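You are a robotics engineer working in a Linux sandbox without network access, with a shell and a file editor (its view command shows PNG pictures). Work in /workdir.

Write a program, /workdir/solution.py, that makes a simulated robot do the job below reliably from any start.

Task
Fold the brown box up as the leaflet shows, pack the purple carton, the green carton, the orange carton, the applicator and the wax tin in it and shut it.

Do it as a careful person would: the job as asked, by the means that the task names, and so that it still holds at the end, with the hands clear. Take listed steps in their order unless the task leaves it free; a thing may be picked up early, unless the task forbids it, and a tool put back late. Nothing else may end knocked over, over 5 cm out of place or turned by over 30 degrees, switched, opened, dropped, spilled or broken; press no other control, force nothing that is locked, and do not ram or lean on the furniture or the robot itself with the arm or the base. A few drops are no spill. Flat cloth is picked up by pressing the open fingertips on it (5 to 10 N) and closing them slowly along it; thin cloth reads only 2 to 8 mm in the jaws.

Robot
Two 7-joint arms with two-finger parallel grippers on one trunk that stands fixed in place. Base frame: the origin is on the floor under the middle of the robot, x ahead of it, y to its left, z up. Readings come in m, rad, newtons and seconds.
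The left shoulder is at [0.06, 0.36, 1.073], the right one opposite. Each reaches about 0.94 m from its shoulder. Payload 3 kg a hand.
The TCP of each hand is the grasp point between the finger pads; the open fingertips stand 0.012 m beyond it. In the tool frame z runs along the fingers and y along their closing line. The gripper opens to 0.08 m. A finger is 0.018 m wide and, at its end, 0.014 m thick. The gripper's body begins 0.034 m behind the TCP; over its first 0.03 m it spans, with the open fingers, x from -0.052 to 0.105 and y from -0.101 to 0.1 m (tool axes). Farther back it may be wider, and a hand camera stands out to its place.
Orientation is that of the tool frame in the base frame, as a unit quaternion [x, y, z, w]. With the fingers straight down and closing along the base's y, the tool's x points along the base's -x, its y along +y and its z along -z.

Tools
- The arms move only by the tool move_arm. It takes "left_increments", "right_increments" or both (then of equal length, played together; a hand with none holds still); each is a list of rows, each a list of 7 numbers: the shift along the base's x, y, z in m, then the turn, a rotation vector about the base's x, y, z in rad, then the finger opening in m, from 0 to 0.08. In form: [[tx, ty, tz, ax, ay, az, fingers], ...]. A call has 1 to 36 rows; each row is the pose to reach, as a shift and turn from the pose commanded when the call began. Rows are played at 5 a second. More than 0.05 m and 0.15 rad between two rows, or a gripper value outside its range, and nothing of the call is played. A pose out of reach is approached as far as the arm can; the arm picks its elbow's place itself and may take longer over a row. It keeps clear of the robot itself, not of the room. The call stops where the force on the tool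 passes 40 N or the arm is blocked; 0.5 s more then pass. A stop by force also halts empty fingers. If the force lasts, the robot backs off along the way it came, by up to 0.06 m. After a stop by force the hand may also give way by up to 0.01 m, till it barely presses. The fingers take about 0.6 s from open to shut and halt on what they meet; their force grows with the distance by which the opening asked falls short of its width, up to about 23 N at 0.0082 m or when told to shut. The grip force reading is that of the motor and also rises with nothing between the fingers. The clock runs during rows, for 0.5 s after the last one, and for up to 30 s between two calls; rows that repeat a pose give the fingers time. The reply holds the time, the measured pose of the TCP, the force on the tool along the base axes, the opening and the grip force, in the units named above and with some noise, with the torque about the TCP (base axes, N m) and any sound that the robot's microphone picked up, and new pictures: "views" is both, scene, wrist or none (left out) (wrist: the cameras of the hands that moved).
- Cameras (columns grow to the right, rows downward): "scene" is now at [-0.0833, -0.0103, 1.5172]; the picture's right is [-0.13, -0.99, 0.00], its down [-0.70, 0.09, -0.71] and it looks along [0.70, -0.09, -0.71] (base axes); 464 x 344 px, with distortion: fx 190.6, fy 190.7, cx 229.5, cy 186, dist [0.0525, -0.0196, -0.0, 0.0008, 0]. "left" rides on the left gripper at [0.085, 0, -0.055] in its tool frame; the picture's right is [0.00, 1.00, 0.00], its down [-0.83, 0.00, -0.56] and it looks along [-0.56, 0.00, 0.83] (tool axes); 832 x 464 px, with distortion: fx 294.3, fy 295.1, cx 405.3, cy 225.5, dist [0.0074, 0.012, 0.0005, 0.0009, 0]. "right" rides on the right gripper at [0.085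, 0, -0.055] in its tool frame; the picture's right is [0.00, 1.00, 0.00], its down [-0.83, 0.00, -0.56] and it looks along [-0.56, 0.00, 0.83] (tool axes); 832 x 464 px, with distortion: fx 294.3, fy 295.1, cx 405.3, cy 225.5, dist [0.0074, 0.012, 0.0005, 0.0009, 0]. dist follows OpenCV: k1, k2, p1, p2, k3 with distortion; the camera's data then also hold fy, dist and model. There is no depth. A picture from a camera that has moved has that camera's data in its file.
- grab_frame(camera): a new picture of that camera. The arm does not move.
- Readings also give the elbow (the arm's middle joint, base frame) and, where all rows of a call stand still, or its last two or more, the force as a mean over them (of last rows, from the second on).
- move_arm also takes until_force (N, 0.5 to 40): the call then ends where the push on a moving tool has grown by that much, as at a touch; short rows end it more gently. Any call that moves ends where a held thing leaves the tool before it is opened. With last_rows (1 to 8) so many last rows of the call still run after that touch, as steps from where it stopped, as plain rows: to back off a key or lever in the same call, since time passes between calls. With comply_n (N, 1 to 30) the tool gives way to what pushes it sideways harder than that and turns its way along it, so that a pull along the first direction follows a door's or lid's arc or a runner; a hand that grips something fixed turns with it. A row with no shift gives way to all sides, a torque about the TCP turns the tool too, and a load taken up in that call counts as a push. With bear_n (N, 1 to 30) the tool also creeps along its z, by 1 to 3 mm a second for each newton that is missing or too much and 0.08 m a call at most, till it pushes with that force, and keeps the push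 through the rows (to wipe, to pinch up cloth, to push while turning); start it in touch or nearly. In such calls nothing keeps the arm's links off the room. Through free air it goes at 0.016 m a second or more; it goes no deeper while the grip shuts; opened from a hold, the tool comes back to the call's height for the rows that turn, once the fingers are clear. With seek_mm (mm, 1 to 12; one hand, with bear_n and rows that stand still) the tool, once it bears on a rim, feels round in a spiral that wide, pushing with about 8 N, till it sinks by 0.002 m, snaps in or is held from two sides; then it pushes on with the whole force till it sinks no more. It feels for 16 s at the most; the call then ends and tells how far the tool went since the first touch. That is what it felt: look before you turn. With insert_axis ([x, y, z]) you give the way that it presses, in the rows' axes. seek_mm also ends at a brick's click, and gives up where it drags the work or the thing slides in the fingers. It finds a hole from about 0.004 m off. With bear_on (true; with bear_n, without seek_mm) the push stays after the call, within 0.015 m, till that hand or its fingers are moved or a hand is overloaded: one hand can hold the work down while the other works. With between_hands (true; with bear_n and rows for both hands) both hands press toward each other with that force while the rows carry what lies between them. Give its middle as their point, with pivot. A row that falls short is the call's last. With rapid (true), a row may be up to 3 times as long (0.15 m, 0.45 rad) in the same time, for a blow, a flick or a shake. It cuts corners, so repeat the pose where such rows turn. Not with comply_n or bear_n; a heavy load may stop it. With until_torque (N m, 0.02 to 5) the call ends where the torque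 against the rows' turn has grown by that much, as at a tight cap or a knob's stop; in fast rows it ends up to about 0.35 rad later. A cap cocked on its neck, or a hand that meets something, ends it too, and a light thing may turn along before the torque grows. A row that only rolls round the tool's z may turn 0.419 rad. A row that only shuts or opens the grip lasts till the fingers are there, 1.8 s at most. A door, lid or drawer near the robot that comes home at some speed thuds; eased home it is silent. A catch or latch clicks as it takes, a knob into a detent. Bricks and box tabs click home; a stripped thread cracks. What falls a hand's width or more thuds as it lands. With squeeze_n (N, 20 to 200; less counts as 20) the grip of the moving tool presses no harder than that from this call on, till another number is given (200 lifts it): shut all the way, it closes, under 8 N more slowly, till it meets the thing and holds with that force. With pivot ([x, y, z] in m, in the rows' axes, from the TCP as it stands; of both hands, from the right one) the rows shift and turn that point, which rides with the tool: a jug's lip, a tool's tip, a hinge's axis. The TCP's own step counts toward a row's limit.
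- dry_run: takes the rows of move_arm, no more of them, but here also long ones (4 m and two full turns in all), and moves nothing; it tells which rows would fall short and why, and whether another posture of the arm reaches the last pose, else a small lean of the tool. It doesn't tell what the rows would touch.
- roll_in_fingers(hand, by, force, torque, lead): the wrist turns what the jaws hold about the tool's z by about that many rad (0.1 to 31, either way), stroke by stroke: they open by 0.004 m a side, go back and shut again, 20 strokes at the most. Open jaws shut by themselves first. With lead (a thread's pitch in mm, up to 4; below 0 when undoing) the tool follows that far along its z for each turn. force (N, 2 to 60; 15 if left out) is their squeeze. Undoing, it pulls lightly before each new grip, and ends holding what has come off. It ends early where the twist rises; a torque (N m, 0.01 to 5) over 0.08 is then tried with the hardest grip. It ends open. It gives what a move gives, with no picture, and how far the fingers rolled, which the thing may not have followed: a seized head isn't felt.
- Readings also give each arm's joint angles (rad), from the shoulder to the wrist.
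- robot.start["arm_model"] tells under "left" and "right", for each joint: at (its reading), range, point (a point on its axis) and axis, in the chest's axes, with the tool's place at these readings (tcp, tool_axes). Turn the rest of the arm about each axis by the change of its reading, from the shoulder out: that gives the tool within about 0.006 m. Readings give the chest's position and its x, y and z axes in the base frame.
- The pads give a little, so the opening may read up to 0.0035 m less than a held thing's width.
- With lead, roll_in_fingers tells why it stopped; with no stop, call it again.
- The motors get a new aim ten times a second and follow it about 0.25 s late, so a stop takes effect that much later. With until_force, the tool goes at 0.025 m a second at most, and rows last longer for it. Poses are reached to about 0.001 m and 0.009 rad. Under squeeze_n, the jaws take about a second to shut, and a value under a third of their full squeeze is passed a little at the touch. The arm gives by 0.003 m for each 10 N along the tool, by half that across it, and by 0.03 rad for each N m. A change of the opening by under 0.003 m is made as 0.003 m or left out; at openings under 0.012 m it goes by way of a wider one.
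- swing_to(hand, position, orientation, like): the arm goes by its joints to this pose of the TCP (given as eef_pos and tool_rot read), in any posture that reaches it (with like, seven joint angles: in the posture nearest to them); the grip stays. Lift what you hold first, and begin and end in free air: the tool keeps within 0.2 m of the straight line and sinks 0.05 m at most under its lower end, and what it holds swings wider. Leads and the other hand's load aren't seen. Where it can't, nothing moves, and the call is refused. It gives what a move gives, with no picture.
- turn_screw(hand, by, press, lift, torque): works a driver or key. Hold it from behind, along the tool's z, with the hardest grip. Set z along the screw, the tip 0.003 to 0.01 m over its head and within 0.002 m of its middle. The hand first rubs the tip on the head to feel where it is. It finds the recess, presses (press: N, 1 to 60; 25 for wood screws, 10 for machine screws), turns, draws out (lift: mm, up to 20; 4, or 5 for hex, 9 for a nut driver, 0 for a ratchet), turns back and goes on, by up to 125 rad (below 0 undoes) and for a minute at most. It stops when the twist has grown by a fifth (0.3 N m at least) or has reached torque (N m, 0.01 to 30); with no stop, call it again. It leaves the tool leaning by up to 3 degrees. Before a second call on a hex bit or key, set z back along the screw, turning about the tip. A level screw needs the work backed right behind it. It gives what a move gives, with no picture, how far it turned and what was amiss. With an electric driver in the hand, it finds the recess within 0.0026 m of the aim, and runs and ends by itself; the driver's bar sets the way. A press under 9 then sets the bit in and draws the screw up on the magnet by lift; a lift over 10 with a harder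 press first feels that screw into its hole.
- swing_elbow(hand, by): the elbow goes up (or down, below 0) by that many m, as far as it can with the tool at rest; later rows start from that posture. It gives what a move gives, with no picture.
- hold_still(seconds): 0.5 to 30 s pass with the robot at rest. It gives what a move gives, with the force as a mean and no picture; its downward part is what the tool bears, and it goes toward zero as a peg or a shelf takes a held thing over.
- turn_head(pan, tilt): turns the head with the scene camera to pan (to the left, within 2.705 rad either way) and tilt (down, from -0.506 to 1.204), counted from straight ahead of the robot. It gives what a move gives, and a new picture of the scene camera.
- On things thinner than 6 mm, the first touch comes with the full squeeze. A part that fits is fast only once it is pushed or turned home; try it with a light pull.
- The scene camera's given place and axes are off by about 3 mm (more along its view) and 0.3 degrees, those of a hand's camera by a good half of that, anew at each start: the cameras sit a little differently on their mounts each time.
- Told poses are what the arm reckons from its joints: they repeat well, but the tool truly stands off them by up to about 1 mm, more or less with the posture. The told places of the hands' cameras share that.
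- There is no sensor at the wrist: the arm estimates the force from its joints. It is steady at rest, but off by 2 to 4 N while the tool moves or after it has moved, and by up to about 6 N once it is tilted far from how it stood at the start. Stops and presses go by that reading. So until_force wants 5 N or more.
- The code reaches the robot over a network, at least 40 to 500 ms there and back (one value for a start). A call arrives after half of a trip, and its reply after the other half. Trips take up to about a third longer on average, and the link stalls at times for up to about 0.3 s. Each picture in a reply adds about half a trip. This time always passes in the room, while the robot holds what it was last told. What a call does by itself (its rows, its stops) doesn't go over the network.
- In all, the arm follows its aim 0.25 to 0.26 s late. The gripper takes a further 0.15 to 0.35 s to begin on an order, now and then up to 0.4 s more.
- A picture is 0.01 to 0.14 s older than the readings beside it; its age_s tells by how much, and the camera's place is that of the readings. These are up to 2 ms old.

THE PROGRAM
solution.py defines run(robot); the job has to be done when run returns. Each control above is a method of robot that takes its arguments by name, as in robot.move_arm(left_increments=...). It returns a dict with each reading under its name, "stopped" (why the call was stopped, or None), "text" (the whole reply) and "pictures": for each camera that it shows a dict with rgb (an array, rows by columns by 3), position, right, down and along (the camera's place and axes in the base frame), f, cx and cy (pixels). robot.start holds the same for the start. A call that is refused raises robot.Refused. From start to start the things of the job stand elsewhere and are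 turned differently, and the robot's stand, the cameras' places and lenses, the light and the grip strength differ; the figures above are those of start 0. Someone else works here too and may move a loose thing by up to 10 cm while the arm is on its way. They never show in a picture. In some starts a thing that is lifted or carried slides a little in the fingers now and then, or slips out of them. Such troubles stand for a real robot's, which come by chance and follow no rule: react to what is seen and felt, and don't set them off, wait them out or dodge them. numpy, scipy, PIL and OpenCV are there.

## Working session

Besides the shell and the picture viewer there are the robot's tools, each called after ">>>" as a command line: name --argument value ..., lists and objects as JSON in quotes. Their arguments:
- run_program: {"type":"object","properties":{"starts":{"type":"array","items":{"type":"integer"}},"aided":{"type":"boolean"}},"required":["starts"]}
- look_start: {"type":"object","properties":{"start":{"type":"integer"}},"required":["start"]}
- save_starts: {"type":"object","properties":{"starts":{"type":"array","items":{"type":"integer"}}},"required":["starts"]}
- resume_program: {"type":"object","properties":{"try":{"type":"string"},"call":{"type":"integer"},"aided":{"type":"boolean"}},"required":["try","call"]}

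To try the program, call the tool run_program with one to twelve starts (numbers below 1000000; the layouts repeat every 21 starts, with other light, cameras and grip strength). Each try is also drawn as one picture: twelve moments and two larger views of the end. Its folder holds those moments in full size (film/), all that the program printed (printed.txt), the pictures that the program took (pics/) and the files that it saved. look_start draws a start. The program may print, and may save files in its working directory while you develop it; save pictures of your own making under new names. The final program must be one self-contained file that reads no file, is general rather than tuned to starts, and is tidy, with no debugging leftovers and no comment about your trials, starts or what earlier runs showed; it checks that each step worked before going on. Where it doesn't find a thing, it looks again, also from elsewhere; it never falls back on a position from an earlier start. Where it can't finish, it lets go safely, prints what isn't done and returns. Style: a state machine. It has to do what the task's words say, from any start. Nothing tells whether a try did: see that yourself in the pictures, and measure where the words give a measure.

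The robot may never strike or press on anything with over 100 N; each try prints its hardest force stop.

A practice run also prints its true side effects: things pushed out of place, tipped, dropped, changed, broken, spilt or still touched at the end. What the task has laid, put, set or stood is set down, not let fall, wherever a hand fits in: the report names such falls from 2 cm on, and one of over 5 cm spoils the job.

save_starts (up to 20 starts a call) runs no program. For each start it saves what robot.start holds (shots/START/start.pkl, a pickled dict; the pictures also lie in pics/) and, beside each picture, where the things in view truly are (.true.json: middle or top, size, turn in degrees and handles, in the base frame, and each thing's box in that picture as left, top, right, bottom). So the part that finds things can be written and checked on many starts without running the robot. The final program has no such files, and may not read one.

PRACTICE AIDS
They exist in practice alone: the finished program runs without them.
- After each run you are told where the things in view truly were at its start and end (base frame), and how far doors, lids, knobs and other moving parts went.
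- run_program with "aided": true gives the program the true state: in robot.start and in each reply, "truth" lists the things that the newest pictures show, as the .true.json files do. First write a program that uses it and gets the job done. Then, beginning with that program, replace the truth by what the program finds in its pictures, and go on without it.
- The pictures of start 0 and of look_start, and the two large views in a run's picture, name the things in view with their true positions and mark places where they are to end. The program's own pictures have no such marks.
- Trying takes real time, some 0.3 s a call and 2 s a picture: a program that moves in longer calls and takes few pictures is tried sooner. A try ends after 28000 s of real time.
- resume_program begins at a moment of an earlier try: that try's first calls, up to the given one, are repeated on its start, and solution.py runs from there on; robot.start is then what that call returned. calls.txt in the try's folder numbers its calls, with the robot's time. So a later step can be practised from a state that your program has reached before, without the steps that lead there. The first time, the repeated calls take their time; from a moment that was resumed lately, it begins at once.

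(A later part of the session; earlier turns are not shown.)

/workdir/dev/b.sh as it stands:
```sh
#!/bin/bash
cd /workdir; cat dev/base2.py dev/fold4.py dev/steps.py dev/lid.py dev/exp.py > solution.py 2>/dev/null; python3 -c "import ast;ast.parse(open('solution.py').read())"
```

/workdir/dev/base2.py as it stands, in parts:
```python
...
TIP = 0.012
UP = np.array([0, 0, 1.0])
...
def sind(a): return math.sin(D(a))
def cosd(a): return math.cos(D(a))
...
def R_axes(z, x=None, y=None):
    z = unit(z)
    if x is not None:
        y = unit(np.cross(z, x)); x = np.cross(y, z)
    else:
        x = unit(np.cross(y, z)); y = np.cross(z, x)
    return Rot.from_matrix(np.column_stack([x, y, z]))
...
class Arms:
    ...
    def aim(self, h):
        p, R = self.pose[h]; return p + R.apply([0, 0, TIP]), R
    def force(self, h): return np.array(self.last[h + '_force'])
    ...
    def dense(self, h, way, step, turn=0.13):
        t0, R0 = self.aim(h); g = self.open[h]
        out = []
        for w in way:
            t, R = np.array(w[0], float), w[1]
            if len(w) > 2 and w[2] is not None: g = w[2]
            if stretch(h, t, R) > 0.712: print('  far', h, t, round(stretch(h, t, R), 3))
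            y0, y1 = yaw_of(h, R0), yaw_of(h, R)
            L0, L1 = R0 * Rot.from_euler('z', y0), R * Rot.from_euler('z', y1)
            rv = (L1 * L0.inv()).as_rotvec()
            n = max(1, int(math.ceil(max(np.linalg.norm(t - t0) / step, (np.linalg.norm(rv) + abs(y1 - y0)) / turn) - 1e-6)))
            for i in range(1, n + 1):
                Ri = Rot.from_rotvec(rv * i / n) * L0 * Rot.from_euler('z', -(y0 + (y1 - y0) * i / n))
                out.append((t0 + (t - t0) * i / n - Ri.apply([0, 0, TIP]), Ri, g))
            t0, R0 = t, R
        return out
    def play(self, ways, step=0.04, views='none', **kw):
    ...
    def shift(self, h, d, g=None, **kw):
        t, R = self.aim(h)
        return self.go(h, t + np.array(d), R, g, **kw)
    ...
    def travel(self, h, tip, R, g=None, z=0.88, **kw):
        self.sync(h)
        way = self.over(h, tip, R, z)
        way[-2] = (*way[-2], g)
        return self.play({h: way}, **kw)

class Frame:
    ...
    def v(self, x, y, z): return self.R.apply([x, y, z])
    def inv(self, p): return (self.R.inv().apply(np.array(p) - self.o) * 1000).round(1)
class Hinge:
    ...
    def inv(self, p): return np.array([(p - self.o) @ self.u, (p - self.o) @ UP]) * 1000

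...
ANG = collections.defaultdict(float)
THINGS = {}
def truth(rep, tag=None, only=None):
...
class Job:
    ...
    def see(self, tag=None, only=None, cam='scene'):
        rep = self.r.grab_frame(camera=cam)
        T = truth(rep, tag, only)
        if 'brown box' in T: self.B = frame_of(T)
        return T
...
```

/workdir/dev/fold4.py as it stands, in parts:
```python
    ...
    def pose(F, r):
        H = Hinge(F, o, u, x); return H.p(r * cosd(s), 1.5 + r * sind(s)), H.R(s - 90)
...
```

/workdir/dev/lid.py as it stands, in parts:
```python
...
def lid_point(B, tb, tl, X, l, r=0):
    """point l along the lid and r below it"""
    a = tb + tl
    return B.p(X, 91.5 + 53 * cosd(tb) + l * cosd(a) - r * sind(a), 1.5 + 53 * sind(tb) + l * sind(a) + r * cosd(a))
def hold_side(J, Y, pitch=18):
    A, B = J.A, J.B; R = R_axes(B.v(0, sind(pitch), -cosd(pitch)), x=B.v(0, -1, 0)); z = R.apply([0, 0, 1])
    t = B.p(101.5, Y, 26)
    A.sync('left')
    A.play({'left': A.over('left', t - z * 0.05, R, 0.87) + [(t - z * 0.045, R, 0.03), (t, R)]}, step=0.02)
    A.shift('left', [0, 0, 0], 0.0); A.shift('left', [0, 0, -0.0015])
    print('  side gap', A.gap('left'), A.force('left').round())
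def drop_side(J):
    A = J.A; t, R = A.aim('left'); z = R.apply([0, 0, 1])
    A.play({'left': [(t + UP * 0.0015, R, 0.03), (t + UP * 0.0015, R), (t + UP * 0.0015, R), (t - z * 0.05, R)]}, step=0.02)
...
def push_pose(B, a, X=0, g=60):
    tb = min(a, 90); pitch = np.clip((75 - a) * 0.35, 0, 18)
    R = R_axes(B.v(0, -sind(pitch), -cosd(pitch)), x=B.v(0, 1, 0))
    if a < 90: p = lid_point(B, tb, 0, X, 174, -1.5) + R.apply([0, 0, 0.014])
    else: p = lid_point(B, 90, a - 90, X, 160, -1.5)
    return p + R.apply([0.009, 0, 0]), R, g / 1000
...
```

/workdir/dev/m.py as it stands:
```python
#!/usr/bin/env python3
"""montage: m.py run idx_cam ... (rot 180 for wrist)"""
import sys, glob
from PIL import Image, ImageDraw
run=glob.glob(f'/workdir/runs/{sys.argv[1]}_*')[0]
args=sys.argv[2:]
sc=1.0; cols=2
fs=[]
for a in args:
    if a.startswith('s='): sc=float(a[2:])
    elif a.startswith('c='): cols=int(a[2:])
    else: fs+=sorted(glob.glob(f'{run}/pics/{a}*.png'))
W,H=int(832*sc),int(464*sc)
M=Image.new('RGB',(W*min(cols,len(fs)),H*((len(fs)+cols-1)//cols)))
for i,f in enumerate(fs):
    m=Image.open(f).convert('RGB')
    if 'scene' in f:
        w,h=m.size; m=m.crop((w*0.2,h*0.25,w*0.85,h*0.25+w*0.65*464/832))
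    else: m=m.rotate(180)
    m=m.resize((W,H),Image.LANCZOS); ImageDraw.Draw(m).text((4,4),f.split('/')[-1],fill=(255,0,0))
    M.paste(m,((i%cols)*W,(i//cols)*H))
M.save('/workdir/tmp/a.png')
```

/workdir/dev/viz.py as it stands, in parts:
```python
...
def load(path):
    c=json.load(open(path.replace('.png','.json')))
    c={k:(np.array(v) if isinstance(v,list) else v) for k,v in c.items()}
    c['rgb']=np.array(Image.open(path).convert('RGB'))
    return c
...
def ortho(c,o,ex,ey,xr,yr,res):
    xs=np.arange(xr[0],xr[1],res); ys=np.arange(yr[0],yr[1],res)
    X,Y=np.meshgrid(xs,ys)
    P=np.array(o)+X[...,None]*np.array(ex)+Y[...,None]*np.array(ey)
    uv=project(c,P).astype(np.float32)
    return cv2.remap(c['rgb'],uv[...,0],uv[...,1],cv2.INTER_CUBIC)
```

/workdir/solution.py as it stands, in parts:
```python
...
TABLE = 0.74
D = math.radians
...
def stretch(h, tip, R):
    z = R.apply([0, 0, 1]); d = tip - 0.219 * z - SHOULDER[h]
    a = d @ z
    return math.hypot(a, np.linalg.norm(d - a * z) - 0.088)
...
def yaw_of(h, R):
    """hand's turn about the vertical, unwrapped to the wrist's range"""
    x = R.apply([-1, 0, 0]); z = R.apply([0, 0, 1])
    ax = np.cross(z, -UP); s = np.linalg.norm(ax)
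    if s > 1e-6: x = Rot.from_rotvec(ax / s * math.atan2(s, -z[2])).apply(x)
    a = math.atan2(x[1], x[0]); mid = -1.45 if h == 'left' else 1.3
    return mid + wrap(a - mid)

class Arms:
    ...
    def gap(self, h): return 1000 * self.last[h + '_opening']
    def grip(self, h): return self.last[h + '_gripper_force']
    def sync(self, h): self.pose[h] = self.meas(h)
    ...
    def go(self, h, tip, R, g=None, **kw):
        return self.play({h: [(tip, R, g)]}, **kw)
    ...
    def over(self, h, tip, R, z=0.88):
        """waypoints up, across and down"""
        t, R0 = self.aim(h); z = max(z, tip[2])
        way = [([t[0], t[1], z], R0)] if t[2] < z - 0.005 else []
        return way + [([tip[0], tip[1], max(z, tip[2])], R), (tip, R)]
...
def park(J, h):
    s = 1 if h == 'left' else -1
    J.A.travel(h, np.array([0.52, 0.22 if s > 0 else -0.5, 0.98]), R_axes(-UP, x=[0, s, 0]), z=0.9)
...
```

>>> resume_program --try "053_start0" --call 251 --aided true

```text
start 0: the program ran to its end; ended at 701 s after 33 calls; force stops 0; side effects: none; picture: runs/056_start0/film.png
truly, at the start (base frame, m): brown box middle [0.702, -0.223, 0.741], turned 176.0 degrees; purple carton middle [0.873, 0.088, 0.757], turned 68.0 degrees; brown box inside top [0.702, -0.224, 0.743], turned 176.0 degrees; green carton middle [0.813, 0.113, 0.753], turned 68.0 degrees; orange carton middle [0.753, 0.137, 0.754], turned 68.0 degrees; applicator middle [0.699, 0.16, 0.755], turned 68.0 degrees; wax tin middle [0.639, 0.184, 0.754], turned 68.0 degrees; brown box right side middle [0.574, -0.214, 0.741], turned to 0.0 degrees (shut 90.0, open 0.0); brown box right front ear middle [0.583, -0.096, 0.741], turned to -0.0 degrees (shut 90.0, open 0.0);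 brown box right back ear middle [0.566, -0.331, 0.741], turned to 0.0 degrees (shut 90.0, open 0.0); brown box front wall middle [0.711, -0.105, 0.741], turned to -0.0 degrees (shut 90.0, open 0.0); brown box back wall middle [0.694, -0.341, 0.741], turned to -0.0 degrees (shut 90.0, open 0.0); blue goods tray middle [0.757, 0.136, 0.744], turned 68.0 degrees; brown box wall top middle [0.713, -0.075, 0.741], turned to -0.0 degrees (shut 90.0, open 0.0); brown box right lid wing middle [0.568, -0.448, 0.741], turned to 0.0 degrees (shut 90.0, open 0.0); brown box inner wall middle [0.715, -0.046, 0.741], turned to -0.0 degrees (shut 90.0, open 0.0)
truly, at the end (base frame, m): brown box middle [0.639, -0.188, 0.741], turned -178.0 degrees; purple carton middle [0.873, 0.088, 0.757], turned 68.0 degrees; brown box inside top [0.639, -0.19, 0.743], turned -178.0 degrees; green carton middle [0.813, 0.113, 0.753], turned 68.0 degrees; orange carton middle [0.753, 0.137, 0.754], turned 68.0 degrees; applicator middle [0.699, 0.16, 0.755], turned 68.0 degrees; wax tin middle [0.639, 0.184, 0.754], turned 68.0 degrees; brown box lid flap middle [0.649, -0.456, 0.88], turned to 97.3 degrees (shut 90.0, open 0.0); brown box lid middle [0.647, -0.397, 0.817], turned to -0.4 degrees (shut 90.0, open 0.0); brown box left lid wing middle [0.755, -0.387, 0.833], turned to 55.3 degrees (shut 90.0, open 0.0); brown box right lid wing middle [0.537, -0.395, 0.833], turned to 53.0 degrees (shut 90.0, open 0.0); brown box back wall middle [0.643, -0.302, 0.756], turned to 32.9 degrees (shut 90.0, open 0.0); brown box left back ear middle [0.715, -0.277, 0.769], turned to 83.8 degrees (shut 90.0, open 0.0); brown box right back ear middle [0.57, -0.282, 0.768], turned to 85.0 degrees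 (shut 90.0, open 0.0); blue goods tray middle [0.757, 0.136, 0.744], turned 68.0 degrees; brown box left side middle [0.741, -0.185, 0.768], turned to 88.8 degrees (shut 90.0, open 0.0)
truly, parts that move: brown box right side turns from 90 (shut) to 0 (open) degrees: 0 at the start, 0 to 90.3 on the way, 89.6 at the end; brown box right front ear turns from 90 (shut) to 0 (open) degrees: -0 at the start, -0 to 89.6 on the way, 89.6 at the end; brown box right back ear turns from 90 (shut) to 0 (open) degrees: 0 at the start, 0 to 161.3 on the way, 85 at the end; brown box front wall turns from 90 (shut) to 0 (open) degrees: -0 at the start, -0 to 89.5 on the way, 89.5 at the end; brown box back wall turns from 90 (shut) to 0 (open) degrees: -0 at the start, -0 to 89.5 on the way, 32.9 at the end; brown box wall top turns from 90 (shut) to 0 (open) degrees: -0 at the start, -0 to 83 on the way, 83 at the end; brown box right lid wing turns from 90 (shut) to 0 (open) degrees: 0 at the start, 0 to 53 on the way, 53 at the end; brown box inner wall turns from 90 (shut) to 0 (open) degrees: -0 at the start, -0 to 96.3 on the way, 96.2 at the end
start LBE=55 LW=55 LS=89 FL=97 RBE=44 RW=53 (0.639, -0.188, -178.0, 0) t=0
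  side gap 2.7 [ 0. -1.  3.]
held LW=55 LID=-0 FL=97 RBE=44 RS=90 (0.64, -0.189, -178.0, 0) t=0
  tuck [-1. -1.  2.] BW=0 LBE=160 LS=89 RBE=44 RS=90 (0.64, -0.187, -177.0, 0) t=643
tuck BW=0 LBE=83 LS=89 RBE=44 RS=90 (0.64, -0.188, -178.0, 0) t=645
  tuck [-2.  1.  2.] BW=0 LBE=83 LS=89 RBE=161 RW=53 RS=90 (0.639, -0.188, -178.0, 0) t=652
tuck BW=0 LBE=83 RBE=84 RW=53 RS=90 (0.639, -0.189, -178.0, 0) t=655
  gap 2.7
  lift 24 [-3.  1. -0.] [ 0. -0.  4.] BW=15 LW=55 LS=89 LID=12 FL=94 RBE=84 RW=53 RS=90 (0.639, -0.189, -178.0, 0) t=0
  short right 0.0169 0.069 
  lift 66 [-3.  2.  1.] [ 1. -0.  3.] BW=52 LBE=86 LW=55 LID=12 FL=94 RBE=87 RW=53 RS=90 (0.64, -0.189, -178.0, 0) t=0
lift BW=16 LW=55 LS=89 LID=-1 FL=97 RBE=84 RW=53 RS=90 (0.639, -0.189, -178.0, 0) t=673
  push 45 [-0. -1.  3.] [ 1. -0.  2.] BW=40 LW=55 LS=89 LID=6 FL=97 RBE=86 RW=53 RS=90 (0.64, -0.188, -178.0, 0) t=0
  push 70 [-2. -0.  1.] [0. 1. 2.] BW=61 LW=55 LS=89 LID=11 FL=97 RBE=88 RW=53 RS=90 (0.64, -0.188, -178.0, 0) t=0
  push 88 [0. 1. 2.] [1. 1. 2.] BW=79 LW=55 LS=89 LID=11 FL=97 RBE=89 RW=53 RS=90 (0.64, -0.188, -178.0, 0) t=0
  push 100 [-1. -1.  1.] [ 1. -0.  1.] BW=90 LW=55 LS=89 LID=10 FL=97 RBE=90 RW=53 RS=90 (0.639, -0.188, -178.0, 0) t=0
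back BW=33 LID=-0 FL=97 RBE=85 RS=90 (0.639, -0.188, -178.0, 0) t=0
end BW=33 LBE=84 LW=55 LS=89 FL=97 RBE=85 RW=53 (0.639, -0.188, -178.0, 0) t=0
```

```bash
cd /workdir; tail -2 runs/056_start0/calls.txt
cat >> dev/lid.py <<'E'
def straddle(B, a, X, l=145, r=30, g=66):
    """upright right hand: one fingertip on the lid, the other beside the far wing with its corner at X"""
    beta = 180 - a
    dy = min((r + 1.5) / max(sind(beta), 0.01), g * cosd(20)) * np.clip((a - 92) / 28, 0, 1)
    l1 = np.interp(a, [90, 120], [160, l - dy * cosd(beta)])
    dx = math.sqrt(g * g - dy * dy); e = np.array([-dx, -dy, 0]) / g; t = np.array([dy, -dx, 0]) / g
    p = lid_point(B, 90, a - 90, X + dx, l1, -1.5) + B.v(*(e * g / 2 - 9 * t)) / 1000
    return p, R_axes(-UP, x=B.v(*-t)), g / 1000
def poke(B, a, X, l=145, r=28):
    """slanted left fingers with their tip's edge at X beside the near wing"""
    R = R_axes(B.v(-sind(55), 0, -cosd(55)), x=UP)
    return lid_point(B, 90, a - 90, X, l, r) - R.apply([0.009, 0, 0]), R, 0.0
def both(J, tag):
    A = J.A; truth(A.last); T = truth(J.r.grab_frame(camera='scene')); b = THINGS['brown box']
    print(tag, A.force('right').round(), A.force('left').round(), ' '.join(f'{k}={ANG[k]:.0f}' for k in 'BW LID FL RW LW RS LS FW IW'.split()), J.B.inv(b['centre']), b['yaw'], b['tilt'])
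def shut(J):
    A, B = J.A, J.B; a0 = ANG['BW'] + ANG['LID']
    hold_side(J, -45)
    t, R, g = push_pose(B, a0, -95, 66); t = t + B.v(0, 0.015, -0.004)
    A.travel('right', t, R, g, z=0.97)
    A.play({'right': [push_pose(B, a, -95, 66) for a in np.linspace(a0, 89.9, 14)] + [straddle(B, a, -130) for a in np.linspace(92, 119, 10)]}, views='wrist'); both(J, 'a119')
    drop_side(J); both(J, 'free')
    t, R = A.aim('left'); t1, R1, _ = poke(B, 128, 160)
    A.play({'left': [(t + B.v(0.06, -0.02, 0.01), R, 0.0), (t1 + B.v(0.01, -0.02, -0.01), R1), (t1, R1)]})
    A.play({'right': [straddle(B, a, -130) for a in np.linspace(119, 128, 4)], 'left': [poke(B, 128, 135)]}, views='wrist'); both(J, 'a128')
    xs = np.linspace(130, 94, 10)
    A.play({'right': [straddle(B, 128, -x) for x in xs], 'left': [poke(B, 128, x) for x in xs]}, views='wrist'); both(J, 'squeezed')
    for a, b in ((128, 140), (140, 153)):
        s = np.linspace(a, b, 7)[1:]
        ok = A.play({'right': [straddle(B, a, -94) for a in s], 'left': [poke(B, a, 94) for a in s]}, views='wrist'); both(J, f'a{b}')
        if not ok: return
    xs = np.linspace(94, 116, 5)
    A.play({'right': [straddle(B, 153, -x) for x in xs], 'left': [poke(B, 153, x) for x in xs]}, views='wrist'); both(J, 'let go')
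    for a, b in ((153, 163), (163, 169), (169, 180)):
        ok = A.play({'right': [straddle(B, a, -116) for a in np.linspace(a, b, 7)[1:]]}, views='wrist'); both(J, f'a{b}')
        if not ok or A.force('right')[2] > 12: break
    A.shift('right', [0, 0, 0.03], step=0.005); A.shift('right', [0, 0, 0.1], views='wrist'); both(J, 'up')
E
cat > dev/exp.py <<'E'

def run(robot):
    J = Job(robot); A = J.A; J.zt = 0.87; J.verbose = False
    J.see('start')
    shut(J)
    robot.hold_still(seconds=10)
    J.see('end')
E
dev/b.sh
```

```text
283 700.4 s move_arm
284 700.7 s grab_frame
```

>>> resume_program --try "056_start0" --call 284 --aided true

```text
start 0: the program ran to its end; ended at 760 s after 29 calls; force stops 0; side effects: care box lid is still touched; picture: runs/057_start0/film.png
truly, at the start (base frame, m): brown box middle [0.702, -0.223, 0.741], turned 176.0 degrees; purple carton middle [0.873, 0.088, 0.757], turned 68.0 degrees; brown box inside top [0.702, -0.224, 0.743], turned 176.0 degrees; green carton middle [0.813, 0.113, 0.753], turned 68.0 degrees; orange carton middle [0.753, 0.137, 0.754], turned 68.0 degrees; applicator middle [0.699, 0.16, 0.755], turned 68.0 degrees; wax tin middle [0.639, 0.184, 0.754], turned 68.0 degrees; brown box right side middle [0.574, -0.214, 0.741], turned to 0.0 degrees (shut 90.0, open 0.0); brown box right front ear middle [0.583, -0.096, 0.741], turned to -0.0 degrees (shut 90.0, open 0.0); brown box right back ear middle [0.566, -0.331, 0.741], turned to 0.0 degrees (shut 90.0, open 0.0); brown box front wall middle [0.711, -0.105, 0.741], turned to -0.0 degrees (shut 90.0, open 0.0); brown box back wall middle [0.694, -0.341, 0.741], turned to -0.0 degrees (shut 90.0, open 0.0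); blue goods tray middle [0.757, 0.136, 0.744], turned 68.0 degrees; brown box wall top middle [0.713, -0.075, 0.741], turned to -0.0 degrees (shut 90.0, open 0.0); brown box right lid wing middle [0.568, -0.448, 0.741], turned to 0.0 degrees (shut 90.0, open 0.0); brown box inner wall middle [0.715, -0.046, 0.741], turned to -0.0 degrees (shut 90.0, open 0.0)
truly, at the end (base frame, m): brown box middle [0.587, -0.115, 0.741], turned -128.0 degrees; purple carton middle [0.873, 0.088, 0.757], turned 68.0 degrees; brown box inside top [0.588, -0.116, 0.743], turned -128.0 degrees; green carton middle [0.813, 0.113, 0.753], turned 68.0 degrees; orange carton middle [0.753, 0.137, 0.754], turned 68.0 degrees; applicator middle [0.699, 0.16, 0.755], turned 68.0 degrees; wax tin middle [0.639, 0.184, 0.754], turned 68.0 degrees; brown box lid flap middle [0.678, -0.186, 0.957], turned to 97.1 degrees (shut 90.0, open 0.0); brown box right side middle [0.525, -0.195, 0.768], turned to 90.9 degrees (shut 90.0, open 0.0); brown box wall top middle [0.517, -0.061, 0.795], turned to 83.0 degrees (shut 90.0, open 0.0); brown box left lid wing middle [0.746, -0.097, 0.877], turned to 46.1 degrees (shut 90.0, open 0.0); brown box inner wall middle [0.52, -0.064, 0.769], turned to 96.1 degrees (shut 90.0, open 0.0); brown box lid middle [0.689, -0.194, 0.872], turned to 27.4 degrees (shut 90.0, open 0.0); brown box front wall middle [0.514, -0.059, 0.768], turned to 89.5 degrees (shut 90.0, open 0.0); brown box right back ear middle [0.613, -0.227, 0.768], turned to 88.3 degrees (shut 90.0, open 0.0); brown box right lid wing middle [0.609, -0.273, 0.877], turned to 48.3 degrees (shut 90.0, open 0.0)
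truly, parts that move: brown box right side turns from 90 (shut) to 0 (open) degrees: 0 at the start, 0 to 90.9 on the way, 90.9 at the end; brown box right front ear turns from 90 (shut) to 0 (open) degrees: -0 at the start, -0 to 89.6 on the way, 89.6 at the end; brown box right back ear turns from 90 (shut) to 0 (open) degrees: 0 at the start, 0 to 161.3 on the way, 88.3 at the end; brown box front wall turns from 90 (shut) to 0 (open) degrees: -0 at the start, -0 to 89.5 on the way, 89.5 at the end; brown box back wall turns from 90 (shut) to 0 (open) degrees: -0 at the start, -0 to 90.3 on the way, 87.4 at the end; brown box wall top turns from 90 (shut) to 0 (open) degrees: -0 at the start, -0 to 83 on the way, 83 at the end; brown box right lid wing turns from 90 (shut) to 0 (open) degrees: 0 at the start, 0 to 58.5 on the way, 48.3 at the end; brown box inner wall turns from 90 (shut) to 0 (open) degrees: -0 at the start, -0 to 96.3 on the way, 96.1 at the end
start BW=33 LBE=84 LW=55 LS=89 FL=97 RBE=85 RW=53 (0.639, -0.188, -178.0, 0) t=0
  side gap 2.7 [-1. -0.  1.]
a119 [-1.  1.  3.] [-0.  0.  2.] BW=33 LID=27 FL=97 RW=53 LW=55 RS=90 LS=89 FW=90 IW=0 [-2.1 -1.9  1. ] -177.0 0
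free [-2.  1.  3.] [-2.  1. -1.] BW=33 LID=22 FL=97 RW=53 LW=55 RS=90 LS=89 FW=90 IW=0 [ -0.4 -11.    2. ] -175.0 0
a128 [0. 1. 7.] [ 1.  2. -0.] BW=87 LID=28 FL=97 RW=53 LW=55 RS=90 LS=89 FW=90 IW=0 [  4.3 -21.2   1. ] -171.0 0
squeezed [1. 0. 3.] [ 1.  0. -0.] BW=87 LID=28 FL=97 RW=58 LW=55 RS=90 LS=89 FW=90 IW=96 [18.7 -9.7  1. ] -163.0 0
a140 [1. 1. 2.] [-0.  0.  0.] BW=87 LID=42 FL=97 RW=58 LW=57 RS=90 LS=89 FW=90 IW=96 [15.  -1.5  1. ] -163.0 0
a153 [12. -5. 23.] [-14.  -3.  30.] BW=87 LID=45 FL=97 RW=56 LW=53 RS=90 LS=88 FW=90 IW=96 [14.  -1.5  1. ] -162.0 0
let go [-1. -0.  3.] [ 1.  0. -1.] BW=87 LID=42 FL=97 RW=54 LW=53 RS=91 LS=89 FW=90 IW=96 [  7.4 -16.3   1. ] -155.0 0
a163 [-1. -2.  7.] [ 1.  0. -0.] BW=87 LID=46 FL=97 RW=53 LW=50 RS=91 LS=89 FW=90 IW=96 [  7.4 -17.3   1. ] -155.0 0
a169 [ 0. -3. 13.] [ 1.  0. -0.] BW=87 LID=48 FL=97 RW=49 LW=46 RS=91 LS=89 FW=90 IW=96 [  7.4 -17.3   1. ] -155.0 0
up [ 0. -0.  2.] [ 2.  0. -0.] BW=87 LID=27 FL=97 RW=48 LW=46 RS=91 LS=89 FW=90 IW=96 [ 49.4 -74.8   1. ] -128.0 0
end FW=90 IW=96 LW=46 LID=27 FL=97 RBE=88 RW=48 RS=91 WT=83 (0.587, -0.115, -128.0, 0) t=0
```

```bash
cd /workdir; ls runs/057_start0/pics/*.png | tail -32 | xargs -n1 basename | tr '\n' ' '; python3 - <<'E'
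import glob,os
fs=sorted(glob.glob('runs/057_start0/pics/*_left.png'))[-7:]
print(fs)
E
```

```text
348_scene.png 349_scene.png 354_right.png 355_scene.png 357_scene.png 359_left.png 359_right.png 360_scene.png 361_left.png 361_right.png 362_scene.png 363_left.png 363_right.png 364_scene.png 365_left.png 365_right.png 366_scene.png 367_left.png 367_right.png 368_scene.png 369_right.png 370_scene.png 371_right.png 372_scene.png 374_right.png 375_scene.png 377_scene.png ['runs/057_start0/pics/359_left.png', 'runs/057_start0/pics/361_left.png', 'runs/057_start0/pics/363_left.png', 'runs/057_start0/pics/365_left.png', 'runs/057_start0/pics/367_left.png']
```

```bash
cd /workdir; python3 dev/m.py 057 355_scene 359_left 359_right 361_left 361_right 360_scene s=0.7 c=2
```

```text
(no output)
```

View /workdir/tmp/a.png

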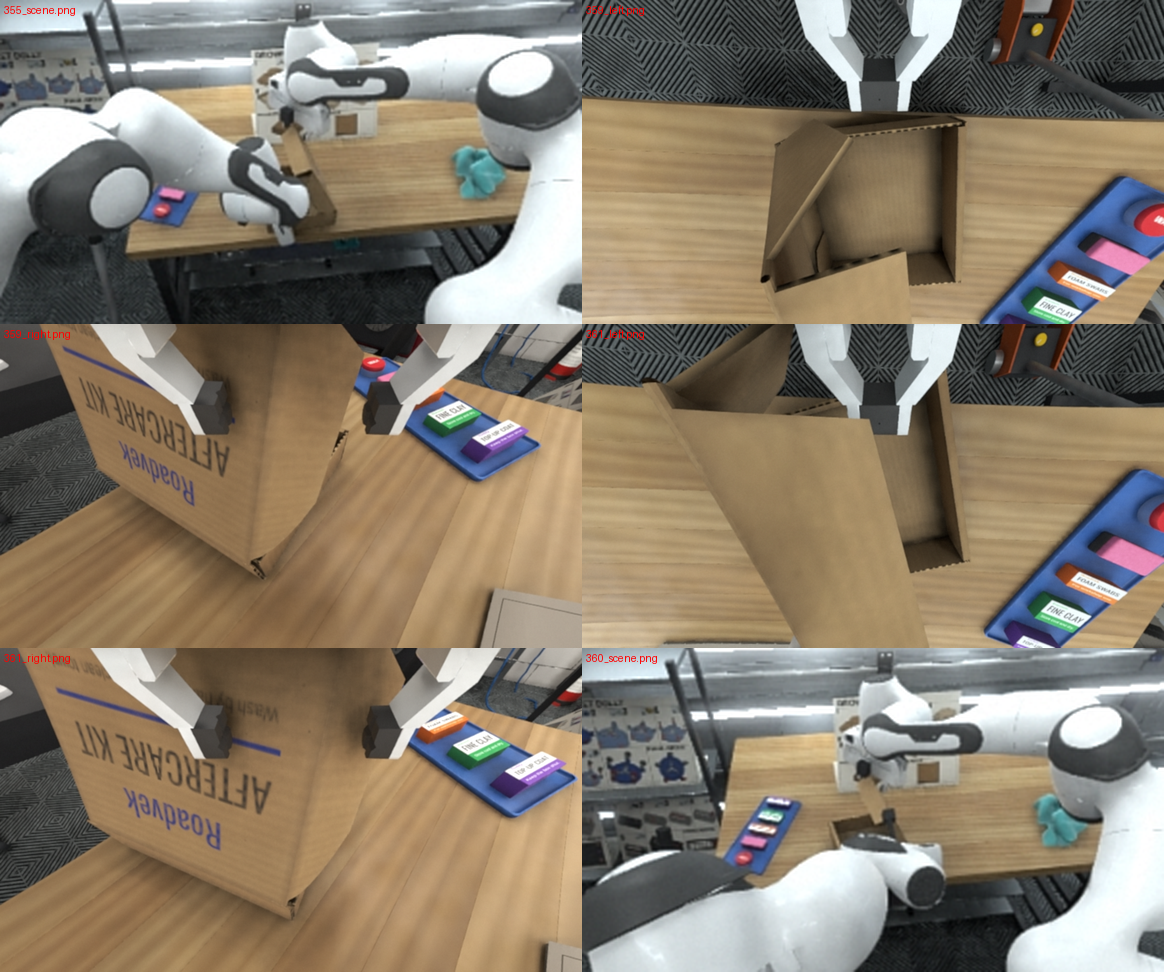

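```bash
cd /workdir
python3 - <<'E'
import sys,numpy as np,cv2
sys.path.insert(0,'dev'); import viz
c=viz.load('runs/057_start0/pics/359_left.png')
c['position']=np.array([.085,0,-.055]); c['right']=np.array([0,1.,0]); c['down']=np.array([-.829,0,-.559]); c['along']=np.array([-.559,0,.829])
im=viz.ortho(c,[.009,0,.012],[0,1,0],[0,0,1],(-.06,.06),(-.06,.01),0.00012)
im=np.ascontiguousarray(im)
for y in range(-50,51,10): cv2.line(im,(int((y+60)/.12),0),(int((y+60)/.12),600),(255,0,0),1)
for h in range(0,51,10): cv2.line(im,(0,int((60-h)/.12)),(1000,int((60-h)/.12)),(255,0,0),1)
cv2.imwrite('tmp/a.png',im[...,::-1])
E
```

```text
(no output)
```

View /workdir/tmp/a.png

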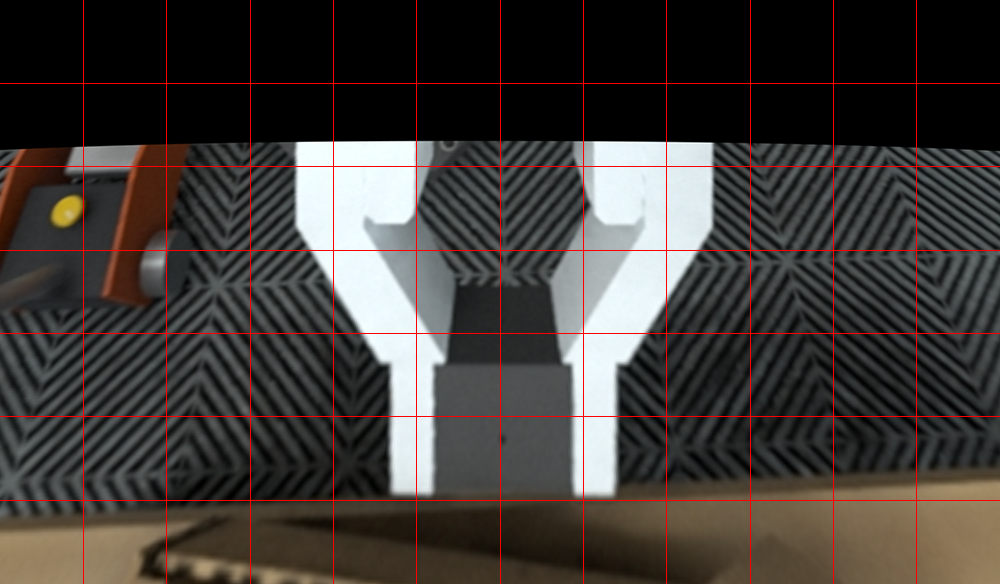

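```bash
cd /workdir
cat > dev/pack.py <<'E'

GOODS = {'purple carton': (75, 28, 26), 'green carton': (70, 40, 18), 'orange carton': (80, 26, 20), 'applicator': (70, 32, 22), 'wax tin': (45, 45, 20)}
PLACES = {'purple carton': (-52, -31), 'green carton': (-44, 0), 'orange carton': (0, -29), 'applicator': (50, -33), 'wax tin': (40, 42)}
PLACES = {'purple carton': (-52, 33), 'green carton': (-46, -38), 'orange carton': (2, 30), 'applicator': (52, 36), 'wax tin': (36, -42)}
PLACES = {'purple carton': (-52, -31), 'green carton': (48, 38), 'orange carton': (-2, -29), 'applicator': (50, -36), 'wax tin': (-40, 42)}
def hand_points(g):
    P = [(x, y, 47) for x in (-24, 0, 24) for y in np.linspace(-103, 103, 19)]
    P += [(x, y, h) for x, h in ((-52, 57), (70, 62), (108, 62)) for y in (-17, 17)]
    P += [(x, s * (g / 2 + y), h) for x in (-9, 9) for s in (-1, 1) for y, h in ((0, 0), (14, 0), (26, 32))]
    return np.array(P) * [0.001, 0.001, -0.001]
def clearance(P, blocks):
    """least height of the points over whatever stands under them"""
    top = np.full(len(P), TABLE)
    for c, yaw, size, z in blocks:
        q = Rot.from_euler('z', -yaw).apply(P - [c[0], c[1], 0])
        top = np.where((abs(q[:, 0]) < size[0] / 2 + 0.002) & (abs(q[:, 1]) < size[1] / 2 + 0.002), np.maximum(top, z), top)
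    return (P[:, 2] - top).min()
def blocks(but):
    out = []
    for n, t in THINGS.items():
        if n != but and n in GOODS: out.append((t['centre'], D(t['yaw']), t['size'], t['centre'][2] + t['size'][2] / 2))
        if 'tray' in n: out.append((t['centre'], D(t['yaw']), (0.13, 0.32), 0.745))
    return out
def grasp(h, name, most):
    t = THINGS[name]; L, W, Hh = GOODS[name]; c = np.array(t['centre']); foot = c[2] - Hh / 2000; g = W + 16
    yaws = np.arange(0, 360, 15) if name == 'wax tin' else [t['yaw'], t['yaw'] + 180]
    best = None; Bs = blocks(name); P = hand_points(g)
    for yaw in yaws:
        for pitch in np.arange(0, most + 1, 5):
            for roll in [0] if name == 'wax tin' or not most else np.arange(-24, 25, 3):
                for up in (9, 12):
                    R = Rot.from_euler('ZYX', [yaw, -pitch, 0], degrees=True) * R_axes(-UP, x=[1, 0, 0]) * Rot.from_euler('x', roll, degrees=True)
                    tip = np.array([c[0], c[1], foot + up / 1000]) + R.apply([0, 0, 0.006 * sind(pitch)])
                    if abs(yaw_of(h, R) - (-1.45 if h == 'left' else 1.3)) > 2.6 or stretch(h, tip, R) > 0.704: continue
                    if clearance(tip + R.apply(P), Bs) < 0.002: continue
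                    cost = pitch + 2 * abs(roll) + up + 4 * abs(yaw_of(h, R) - (-1.45 if h == 'left' else 1.3))
                    if best is None or cost < best[0]: best = (cost, tip, R, g, pitch, roll, tip[2] - foot)
    return best and best[1:]
def pick(J, h, tip, R, g):
    A = J.A; z = R.apply([0, 0, 1]); A.sync(h)
    way = A.over(h, tip - z * 0.035, R, 0.87); way[-2] = (*way[-2], g / 1000)
    A.play({h: way}); A.go(h, tip, R, step=0.008)
    A.shift(h, [0, 0, 0], 0.0); A.go(h, tip - z * 0.03, R, step=0.01)
    print('  picked', A.gap(h), A.grip(h))
def put(J, h, tip, R, g):
    A = J.A
    A.play({h: A.over(h, tip + UP * 0.06, R, 0.85)}); A.go(h, tip + UP * 0.006, R, step=0.015)
    A.go(h, tip - UP * 0.0005, R, step=0.0015)
    print('  put', A.force(h).round(), A.gap(h))
    A.play({h: [(tip, R, g / 1000)] * 3 + [(tip - R.apply([0, 0, 0.03]), R), (tip + UP * 0.11, R)]}, step=0.03, views='wrist'); truth(A.last)
def pack(J):
    A = J.A
    for name, (L, W, Hh) in GOODS.items():
        J.see(); B = J.B
        G = grasp('right', name, 0)
        if G is None:
            park(J, 'right')
            G = grasp('left', name, 45); print(name, 'fetch', G and G[2:])
            if G is None: continue
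            tip, R, g, pitch, roll, up = G
            pick(J, 'left', tip, R, g)
            R = R_axes(B.v(0, sind(pitch), -cosd(pitch)), x=B.v(0, 1, 0)) if pitch > 10 else R_axes(B.v(0, sind(pitch), -cosd(pitch)), x=B.v(0, -1, 0))
            put(J, 'left', B.p(20, -185, up * 1000), R, W + 12); park(J, 'left')
            J.see(); G = grasp('right', name, 0); print('  at', THINGS[name]['centre'], THINGS[name]['yaw'], THINGS[name]['tilt'])
            if G is None: continue
        tip, R, g, pitch, roll, up = G
        pick(J, 'right', tip, R, g)
        put(J, 'right', B.p(*PLACES[name], 3 + up * 1000), R_axes(-UP, x=B.v(0, 1, 0)), W + 6)
        t = THINGS[name]; print(name, B.inv(t['centre']), t['yaw'], t['tilt'])
E
cat > dev/exp.py <<'E'

def run(robot):
    J = Job(robot); A = J.A; J.zt = 0.87; J.verbose = False
    J.see('start')
    pack(J)
    J.see('end')
E
sed -i 's#dev/lid.py#dev/lid.py dev/pack.py#' dev/b.sh; dev/b.sh; python3 - <<'E'
import json,glob,time
exec(open('/workdir/solution.py').read())
for s in (0,3,4,7,8,10):
    THINGS.clear()
    for f in glob.glob(f'/workdir/shots/{s}/pics/000_*.true.json'):
        for t in json.load(open(f))['things']: THINGS[t['name']]=t
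    out=[]
    for n in GOODS:
        G=grasp('right',n,0); G2=None if G else grasp('left',n,45)
        out.append('R' if G else (G2 and (int(G2[3]),int(G2[4]),round(G2[5]*1000),round(yaw_of('left',G2[1]),1)))); 
        if G or G2: del THINGS[n]
    print(s,out)
E
```

```text
0 [None, (0, -3, 9, -2.0), (0, 0, 9, -2.0), (0, 0, 9, -2.0), (0, 0, 9, -1.6)]
3 [(15, 0, 8, -4.0), (0, 0, 9, -0.9), (0, 0, 9, -0.9), 'R', 'R']
4 ['R', 'R', (0, 0, 9, -1.6), None, None]
7 [None, (0, 0, 9, -2.1), (0, 0, 9, -2.1), (0, 0, 9, -2.1), (0, 0, 9, -1.6)]
8 [(0, 0, 9, -1.7), (0, 0, 9, -1.7), (0, 0, 9, -1.7), (0, -12, 9, -1.7), None]
10 [(0, 0, 9, -1.3), (0, 0, 9, -1.3), (0, 0, 9, -1.3), None, None]
```

```bash
cd /workdir; cat > dev/exp.py <<'E'

def run(robot):
    J = Job(robot); A = J.A
    def R_(p): return R_axes([sind(p), 0, -cosd(p)], x=[1, 0, 0.01])
    def R2(p): return R_axes([sind(p), 0, -cosd(p)], x=[-1, 0, -0.01])
    for name, Rf in (('cam far', R_), ('cam near', R2)):
        A.travel('left', np.array([0.7, 0.33, 0.95]), Rf(20), z=0.95)
        p0, R0 = A.pose['left']
        for p in (0, 20, 35, 45, 55):
            lo, hi = 0.76, 0.93
            for i in range(7):
                r = (lo + hi) / 2; R = Rf(p); tip = np.array([0.06 + r, 0.36, 0.753])
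                rep = robot.dry_run(left_increments=[[*(tip - R.apply([0, 0, TIP]) - p0), *(R * R0.inv()).as_rotvec(), 0.05]])
                bad = 'short' in rep['text']
                if bad: hi = r; why = rep['text']
                else: lo = r; good = rep['text']
            print(name, p, round(lo, 4), round(stretch('left', np.array([0.06 + lo, 0.36, 0.753]), Rf(p)), 4))
    print(why[:400]); print(good[:300])
E
dev/b.sh
```

```text
(no output)
```

>>> run_program --starts '[0]' --aided true

```text
start 0: the program ran to its end; ended at 33 s after 74 calls; force stops 0; side effects: none; picture: runs/058_start0/film.png
truly, at the start (base frame, m): brown box middle [0.702, -0.223, 0.741], turned 176.0 degrees; purple carton middle [0.873, 0.088, 0.757], turned 68.0 degrees; brown box inside top [0.702, -0.224, 0.743], turned 176.0 degrees; green carton middle [0.813, 0.113, 0.753], turned 68.0 degrees; orange carton middle [0.753, 0.137, 0.754], turned 68.0 degrees; applicator middle [0.699, 0.16, 0.755], turned 68.0 degrees; wax tin middle [0.639, 0.184, 0.754], turned 68.0 degrees; brown box right side middle [0.574, -0.214, 0.741], turned to 0.0 degrees (shut 90.0, open 0.0); brown box right front ear middle [0.583, -0.096, 0.741], turned to -0.0 degrees (shut 90.0, open 0.0); brown box right back ear middle [0.566, -0.331, 0.741], turned to 0.0 degrees (shut 90.0, open 0.0); brown box front wall middle [0.711, -0.105, 0.741], turned to -0.0 degrees (shut 90.0, open 0.0); brown box back wall middle [0.694, -0.341, 0.741], turned to -0.0 degrees (shut 90.0, open 0.0); blue goods tray middle [0.757, 0.136, 0.744], turned 68.0 degrees; brown box wall top middle [0.713, -0.075, 0.741], turned to -0.0 degrees (shut 90.0, open 0.0); brown box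 right lid wing middle [0.568, -0.448, 0.741], turned to 0.0 degrees (shut 90.0, open 0.0); brown box inner wall middle [0.715, -0.046, 0.741], turned to -0.0 degrees (shut 90.0, open 0.0)
truly, at the end (base frame, m): brown box middle [0.702, -0.223, 0.741], turned 176.0 degrees; purple carton middle [0.873, 0.088, 0.757], turned 68.0 degrees; brown box inside top [0.702, -0.224, 0.743], turned 176.0 degrees; green carton middle [0.813, 0.113, 0.753], turned 68.0 degrees; orange carton middle [0.753, 0.137, 0.754], turned 68.0 degrees; applicator middle [0.699, 0.16, 0.755], turned 68.0 degrees; wax tin middle [0.639, 0.184, 0.754], turned 68.0 degrees; blue goods tray middle [0.757, 0.136, 0.744], turned 68.0 degrees; brown box right side middle [0.574, -0.214, 0.741], turned to 0.0 degrees (shut 90.0, open 0.0); brown box right front ear middle [0.583, -0.096, 0.741], turned to -0.0 degrees (shut 90.0, open 0.0); brown box right back ear middle [0.566, -0.331, 0.741], turned to 0.0 degrees (shut 90.0, open 0.0); brown box front wall middle [0.711, -0.105, 0.741], turned to -0.0 degrees (shut 90.0, open 0.0); brown box back wall middle [0.694, -0.341, 0.741], turned to -0.0 degrees (shut 90.0, open 0.0); brown box wall top middle [0.713, -0.075, 0.741], turned to -0.0 degrees (shut 90.0, open 0.0); brown box right lid wing middle [0.568, -0.448, 0.741], turned to 0.0 degrees (shut 90.0, open 0.0); brown box inner wall middle [0.715, -0.046, 0.741], turned to -0.0 degrees (shut 90.0, open 0.0)
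truly, parts that move: brown box right side turns from 90 (shut) to 0 (open) degrees: 0 at the start, 0 to 0 on the way, 0 at the end; brown box right front ear turns from 90 (shut) to 0 (open) degrees: -0 at the start, -0 to -0 on the way, -0 at the end; brown box right back ear turns from 90 (shut) to 0 (open) degrees: 0 at the start, 0 to 0 on the way, 0 at the end; brown box front wall turns from 90 (shut) to 0 (open) degrees: -0 at the start, -0 to -0 on the way, -0 at the end; brown box back wall turns from 90 (shut) to 0 (open) degrees: -0 at the start, -0 to -0 on the way, -0 at the end; brown box wall top turns from 90 (shut) to 0 (open) degrees: -0 at the start, -0 to -0 on the way, -0 at the end; brown box right lid wing turns from 90 (shut) to 0 (open) degrees: 0 at the start, 0 to 0 on the way, 0 at the end; brown box inner wall turns from 90 (shut) to 0 (open) degrees: -0 at the start, -0 to -0 on the way, -0 at the end
cam far 0 0.8038 0.7229
cam far 20 0.8649 0.7219
cam far 35 0.8928 0.7209
cam far 45 0.9021 0.7218
cam far 55 0.9008 0.7219
cam near 0 0.8025 0.7216
cam near 20 0.8636 0.7206
cam near 35 0.8928 0.7209
cam near 45 0.9021 0.7218
cam near 55 0.8995 0.7207
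left hand would fall short: row 1 (row 1: the arm is stretched; short by 0.003 m and 0.0 rad; no clear posture reaches the last pose from here)
every row is in reach
```

```bash
cd /workdir
sed -i 's/> 0.704: continue/> 0.714: continue/; s/for up in (9, 12)/for up in (9, 12, 15)/' dev/pack.py; sed -i 's/> 0.712: print/> 0.716: print/' dev/base2.py
cat > dev/exp.py <<'E'

def run(robot):
    J = Job(robot); A = J.A; J.zt = 0.87; J.verbose = False
    J.see('start')
    pack(J)
    J.see('end')
E
dev/b.sh; python3 - <<'E'
import json,glob,time
exec(open('/workdir/solution.py').read())
for s in (0,4,5,7,8,10,14):
    THINGS.clear()
    for f in glob.glob(f'/workdir/shots/{s}/pics/000_*.true.json'):
        for t in json.load(open(f))['things']: THINGS[t['name']]=t
    out=[]
    for n in GOODS:
        G=grasp('right',n,0); G2=None if G else grasp('left',n,45)
        out.append('R' if G else (G2 and (int(G2[3]),int(G2[4]),round(G2[5]*1000),round(yaw_of('left',G2[1]),1)))); 
        if G or G2: del THINGS[n]
    print(s,out)
E
```

```text
0 [None, (0, 0, 9, -2.0), (0, 0, 9, -2.0), (0, 0, 9, -2.0), 'R']
4 ['R', 'R', (0, 0, 9, -1.6), (0, -12, 12, -1.6), (40, 0, 9, -3.4)]
5 ['R', 'R', 'R', (0, -9, 9, -1.3), (30, 0, 9, -3.1)]
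7 [(0, -15, 15, -2.1), (0, 0, 9, -2.1), (0, 0, 9, -2.1), (0, 0, 9, -2.1), (0, 0, 9, -1.6)]
8 [(0, 0, 9, -1.7), (0, 0, 9, -1.7), (0, 0, 9, -1.7), (0, -9, 9, -1.7), (40, 0, 9, -3.1)]
10 [(0, 0, 9, -1.3), (0, 0, 9, -1.3), (0, 0, 9, -1.3), (0, -12, 12, -1.3), (40, 0, 9, -3.1)]
14 ['R', 'R', (0, 0, 9, -1.5), (0, 0, 9, -1.5), (20, 0, 7, -2.9)]
```

```bash
cd /workdir; python3 - <<'E'
s=open('dev/pack.py').read()
s=s.replace("""    for name, (L, W, Hh) in GOODS.items():
        J.see(); B = J.B
        G = grasp('right', name, 0)
""","""    todo = list(GOODS)
    for i in range(5):
        J.see(); B = J.B
        name = next(n for n in todo if grasp('right', n, 0) or grasp('left', n, 45)); todo.remove(name); L, W, Hh = GOODS[name]
        G = grasp('right', name, 0)
""")
open('dev/pack.py','w').write(s)
E
dev/b.sh
```

```text
(no output)
```

>>> resume_program --try "056_start0" --call 284 --aided true

```text
start 0: the program crashed; ended at 846 s after 71 calls; force stops 0; side effects: none; picture: runs/059_start0/film.png
truly, at the start (base frame, m): brown box middle [0.702, -0.223, 0.741], turned 176.0 degrees; purple carton middle [0.873, 0.088, 0.757], turned 68.0 degrees; brown box inside top [0.702, -0.224, 0.743], turned 176.0 degrees; green carton middle [0.813, 0.113, 0.753], turned 68.0 degrees; orange carton middle [0.753, 0.137, 0.754], turned 68.0 degrees; applicator middle [0.699, 0.16, 0.755], turned 68.0 degrees; wax tin middle [0.639, 0.184, 0.754], turned 68.0 degrees; brown box right side middle [0.574, -0.214, 0.741], turned to 0.0 degrees (shut 90.0, open 0.0); brown box right front ear middle [0.583, -0.096, 0.741], turned to -0.0 degrees (shut 90.0, open 0.0); brown box right back ear middle [0.566, -0.331, 0.741], turned to 0.0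 degrees (shut 90.0, open 0.0); brown box front wall middle [0.711, -0.105, 0.741], turned to -0.0 degrees (shut 90.0, open 0.0); brown box back wall middle [0.694, -0.341, 0.741], turned to -0.0 degrees (shut 90.0, open 0.0); blue goods tray middle [0.757, 0.136, 0.744], turned 68.0 degrees; brown box wall top middle [0.713, -0.075, 0.741], turned to -0.0 degrees (shut 90.0, open 0.0); brown box right lid wing middle [0.568, -0.448, 0.741], turned to 0.0 degrees (shut 90.0, open 0.0); brown box inner wall middle [0.715, -0.046, 0.741], turned to -0.0 degrees (shut 90.0, open 0.0)
truly, at the end (base frame, m): brown box middle [0.639, -0.188, 0.741], turned -178.0 degrees; purple carton middle [0.873, 0.088, 0.757], turned 68.0 degrees; brown box inside top [0.639, -0.19, 0.743], turned -178.0 degrees; green carton middle [0.593, -0.227, 0.752], turned 92.0 degrees; orange carton middle [0.64, -0.159, 0.753], turned 92.0 degrees; applicator middle [0.588, -0.153, 0.754], turned 92.0 degrees; wax tin middle [0.639, 0.184, 0.754], turned 68.0 degrees; brown box left back ear middle [0.715, -0.277, 0.769], turned to 83.8 degrees (shut 90.0, open 0.0); brown box left side middle [0.741, -0.185, 0.768], turned to 88.8 degrees (shut 90.0, open 0.0); brown box back wall middle [0.643, -0.302, 0.756], turned to 32.9 degrees (shut 90.0, open 0.0); brown box wall top middle [0.636, -0.1, 0.795], turned to 83.0 degrees (shut 90.0, open 0.0); brown box right back ear middle [0.57, -0.282, 0.768], turned to 85.0 degrees (shut 90.0, open 0.0); brown box inner wall middle [0.636, -0.104, 0.769], turned to 96.2 degrees (shut 90.0, open 0.0); brown box left front ear middle [0.709, -0.097, 0.769], turned to 89.6 degrees (shut 90.0, open 0.0); brown box front wall middle [0.636, -0.097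, 0.768], turned to 89.5 degrees (shut 90.0, open 0.0); brown box left lid wing middle [0.755, -0.387, 0.833], turned to 55.3 degrees (shut 90.0, open 0.0)
truly, parts that move: brown box right side turns from 90 (shut) to 0 (open) degrees: 0 at the start, 0 to 89.6 on the way, 89.6 at the end; brown box right front ear turns from 90 (shut) to 0 (open) degrees: -0 at the start, -0 to 89.6 on the way, 89.6 at the end; brown box right back ear turns from 90 (shut) to 0 (open) degrees: 0 at the start, 0 to 85 on the way, 85 at the end; brown box front wall turns from 90 (shut) to 0 (open) degrees: -0 at the start, -0 to 89.5 on the way, 89.5 at the end; brown box back wall turns from 90 (shut) to 0 (open) degrees: -0 at the start, -0 to 32.9 on the way, 32.9 at the end; brown box wall top turns from 90 (shut) to 0 (open) degrees: -0 at the start, -0 to 83 on the way, 83 at the end; brown box right lid wing turns from 90 (shut) to 0 (open) degrees: 0 at the start, 0 to 53 on the way, 53 at the end; brown box inner wall turns from 90 (shut) to 0 (open) degrees: -0 at the start, -0 to 96.2 on the way, 96.2 at the end
start BW=33 LBE=84 LW=55 LS=89 FL=97 RBE=85 RW=53 (0.639, -0.188, -178.0, 0) t=0
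green carton fetch (56, np.int64(0), np.int64(0), np.float64(0.009000000000000008))
  picked 39.4 22.9
  put [1. 0. 1.] 39.4
  at [0.614, -0.005, 0.749] 92.0 0
  picked 39.4 23.2
  put [-1. -0.  3.] 39.4
green carton [47.3 37.4 12. ] 92.0 0
orange carton fetch (42, np.int64(0), np.int64(0), np.float64(0.009000000000000008))
  picked 24.8 23.4
  put [ 0. -0. -1.] 24.8
  at [0.614, -0.004, 0.75] 92.0 0
  picked 24.8 23.1
  put [-1.  1.  2.] 24.8
orange carton [ -2.  -28.9  13. ] 92.0 0
applicator fetch (48, np.int64(0), np.int64(0), np.float64(0.009000000000000008))
  picked 22.1 23.0
  put [ 1. -1.  2.] 22.1
  at [0.613, -0.005, 0.751] 92.0 0
  picked 22.1 22.3
  put [-2. -1.  4.] 22.1
applicator [ 49.7 -36.8  14. ] 92.0 0
  short right 0.0895 0.031 
  short right 0.0995 0.027 
  short right 0.0715 0.027 
  picked 0.0 16.3
  put [-0.  1.  3.] 0.0
wax tin [ -13.  -371.8   14. ] 68.0 0
Traceback (most recent call last):
  File "solution.py", line 618, in run
    pack(J)
    ~~~~^^^
  File "solution.py", line 598, in pack
    name = next(n for n in todo if grasp('right', n, 0) or grasp('left', n, 45)); todo.remove(name); L, W, Hh = GOODS[name]
StopIteration
```

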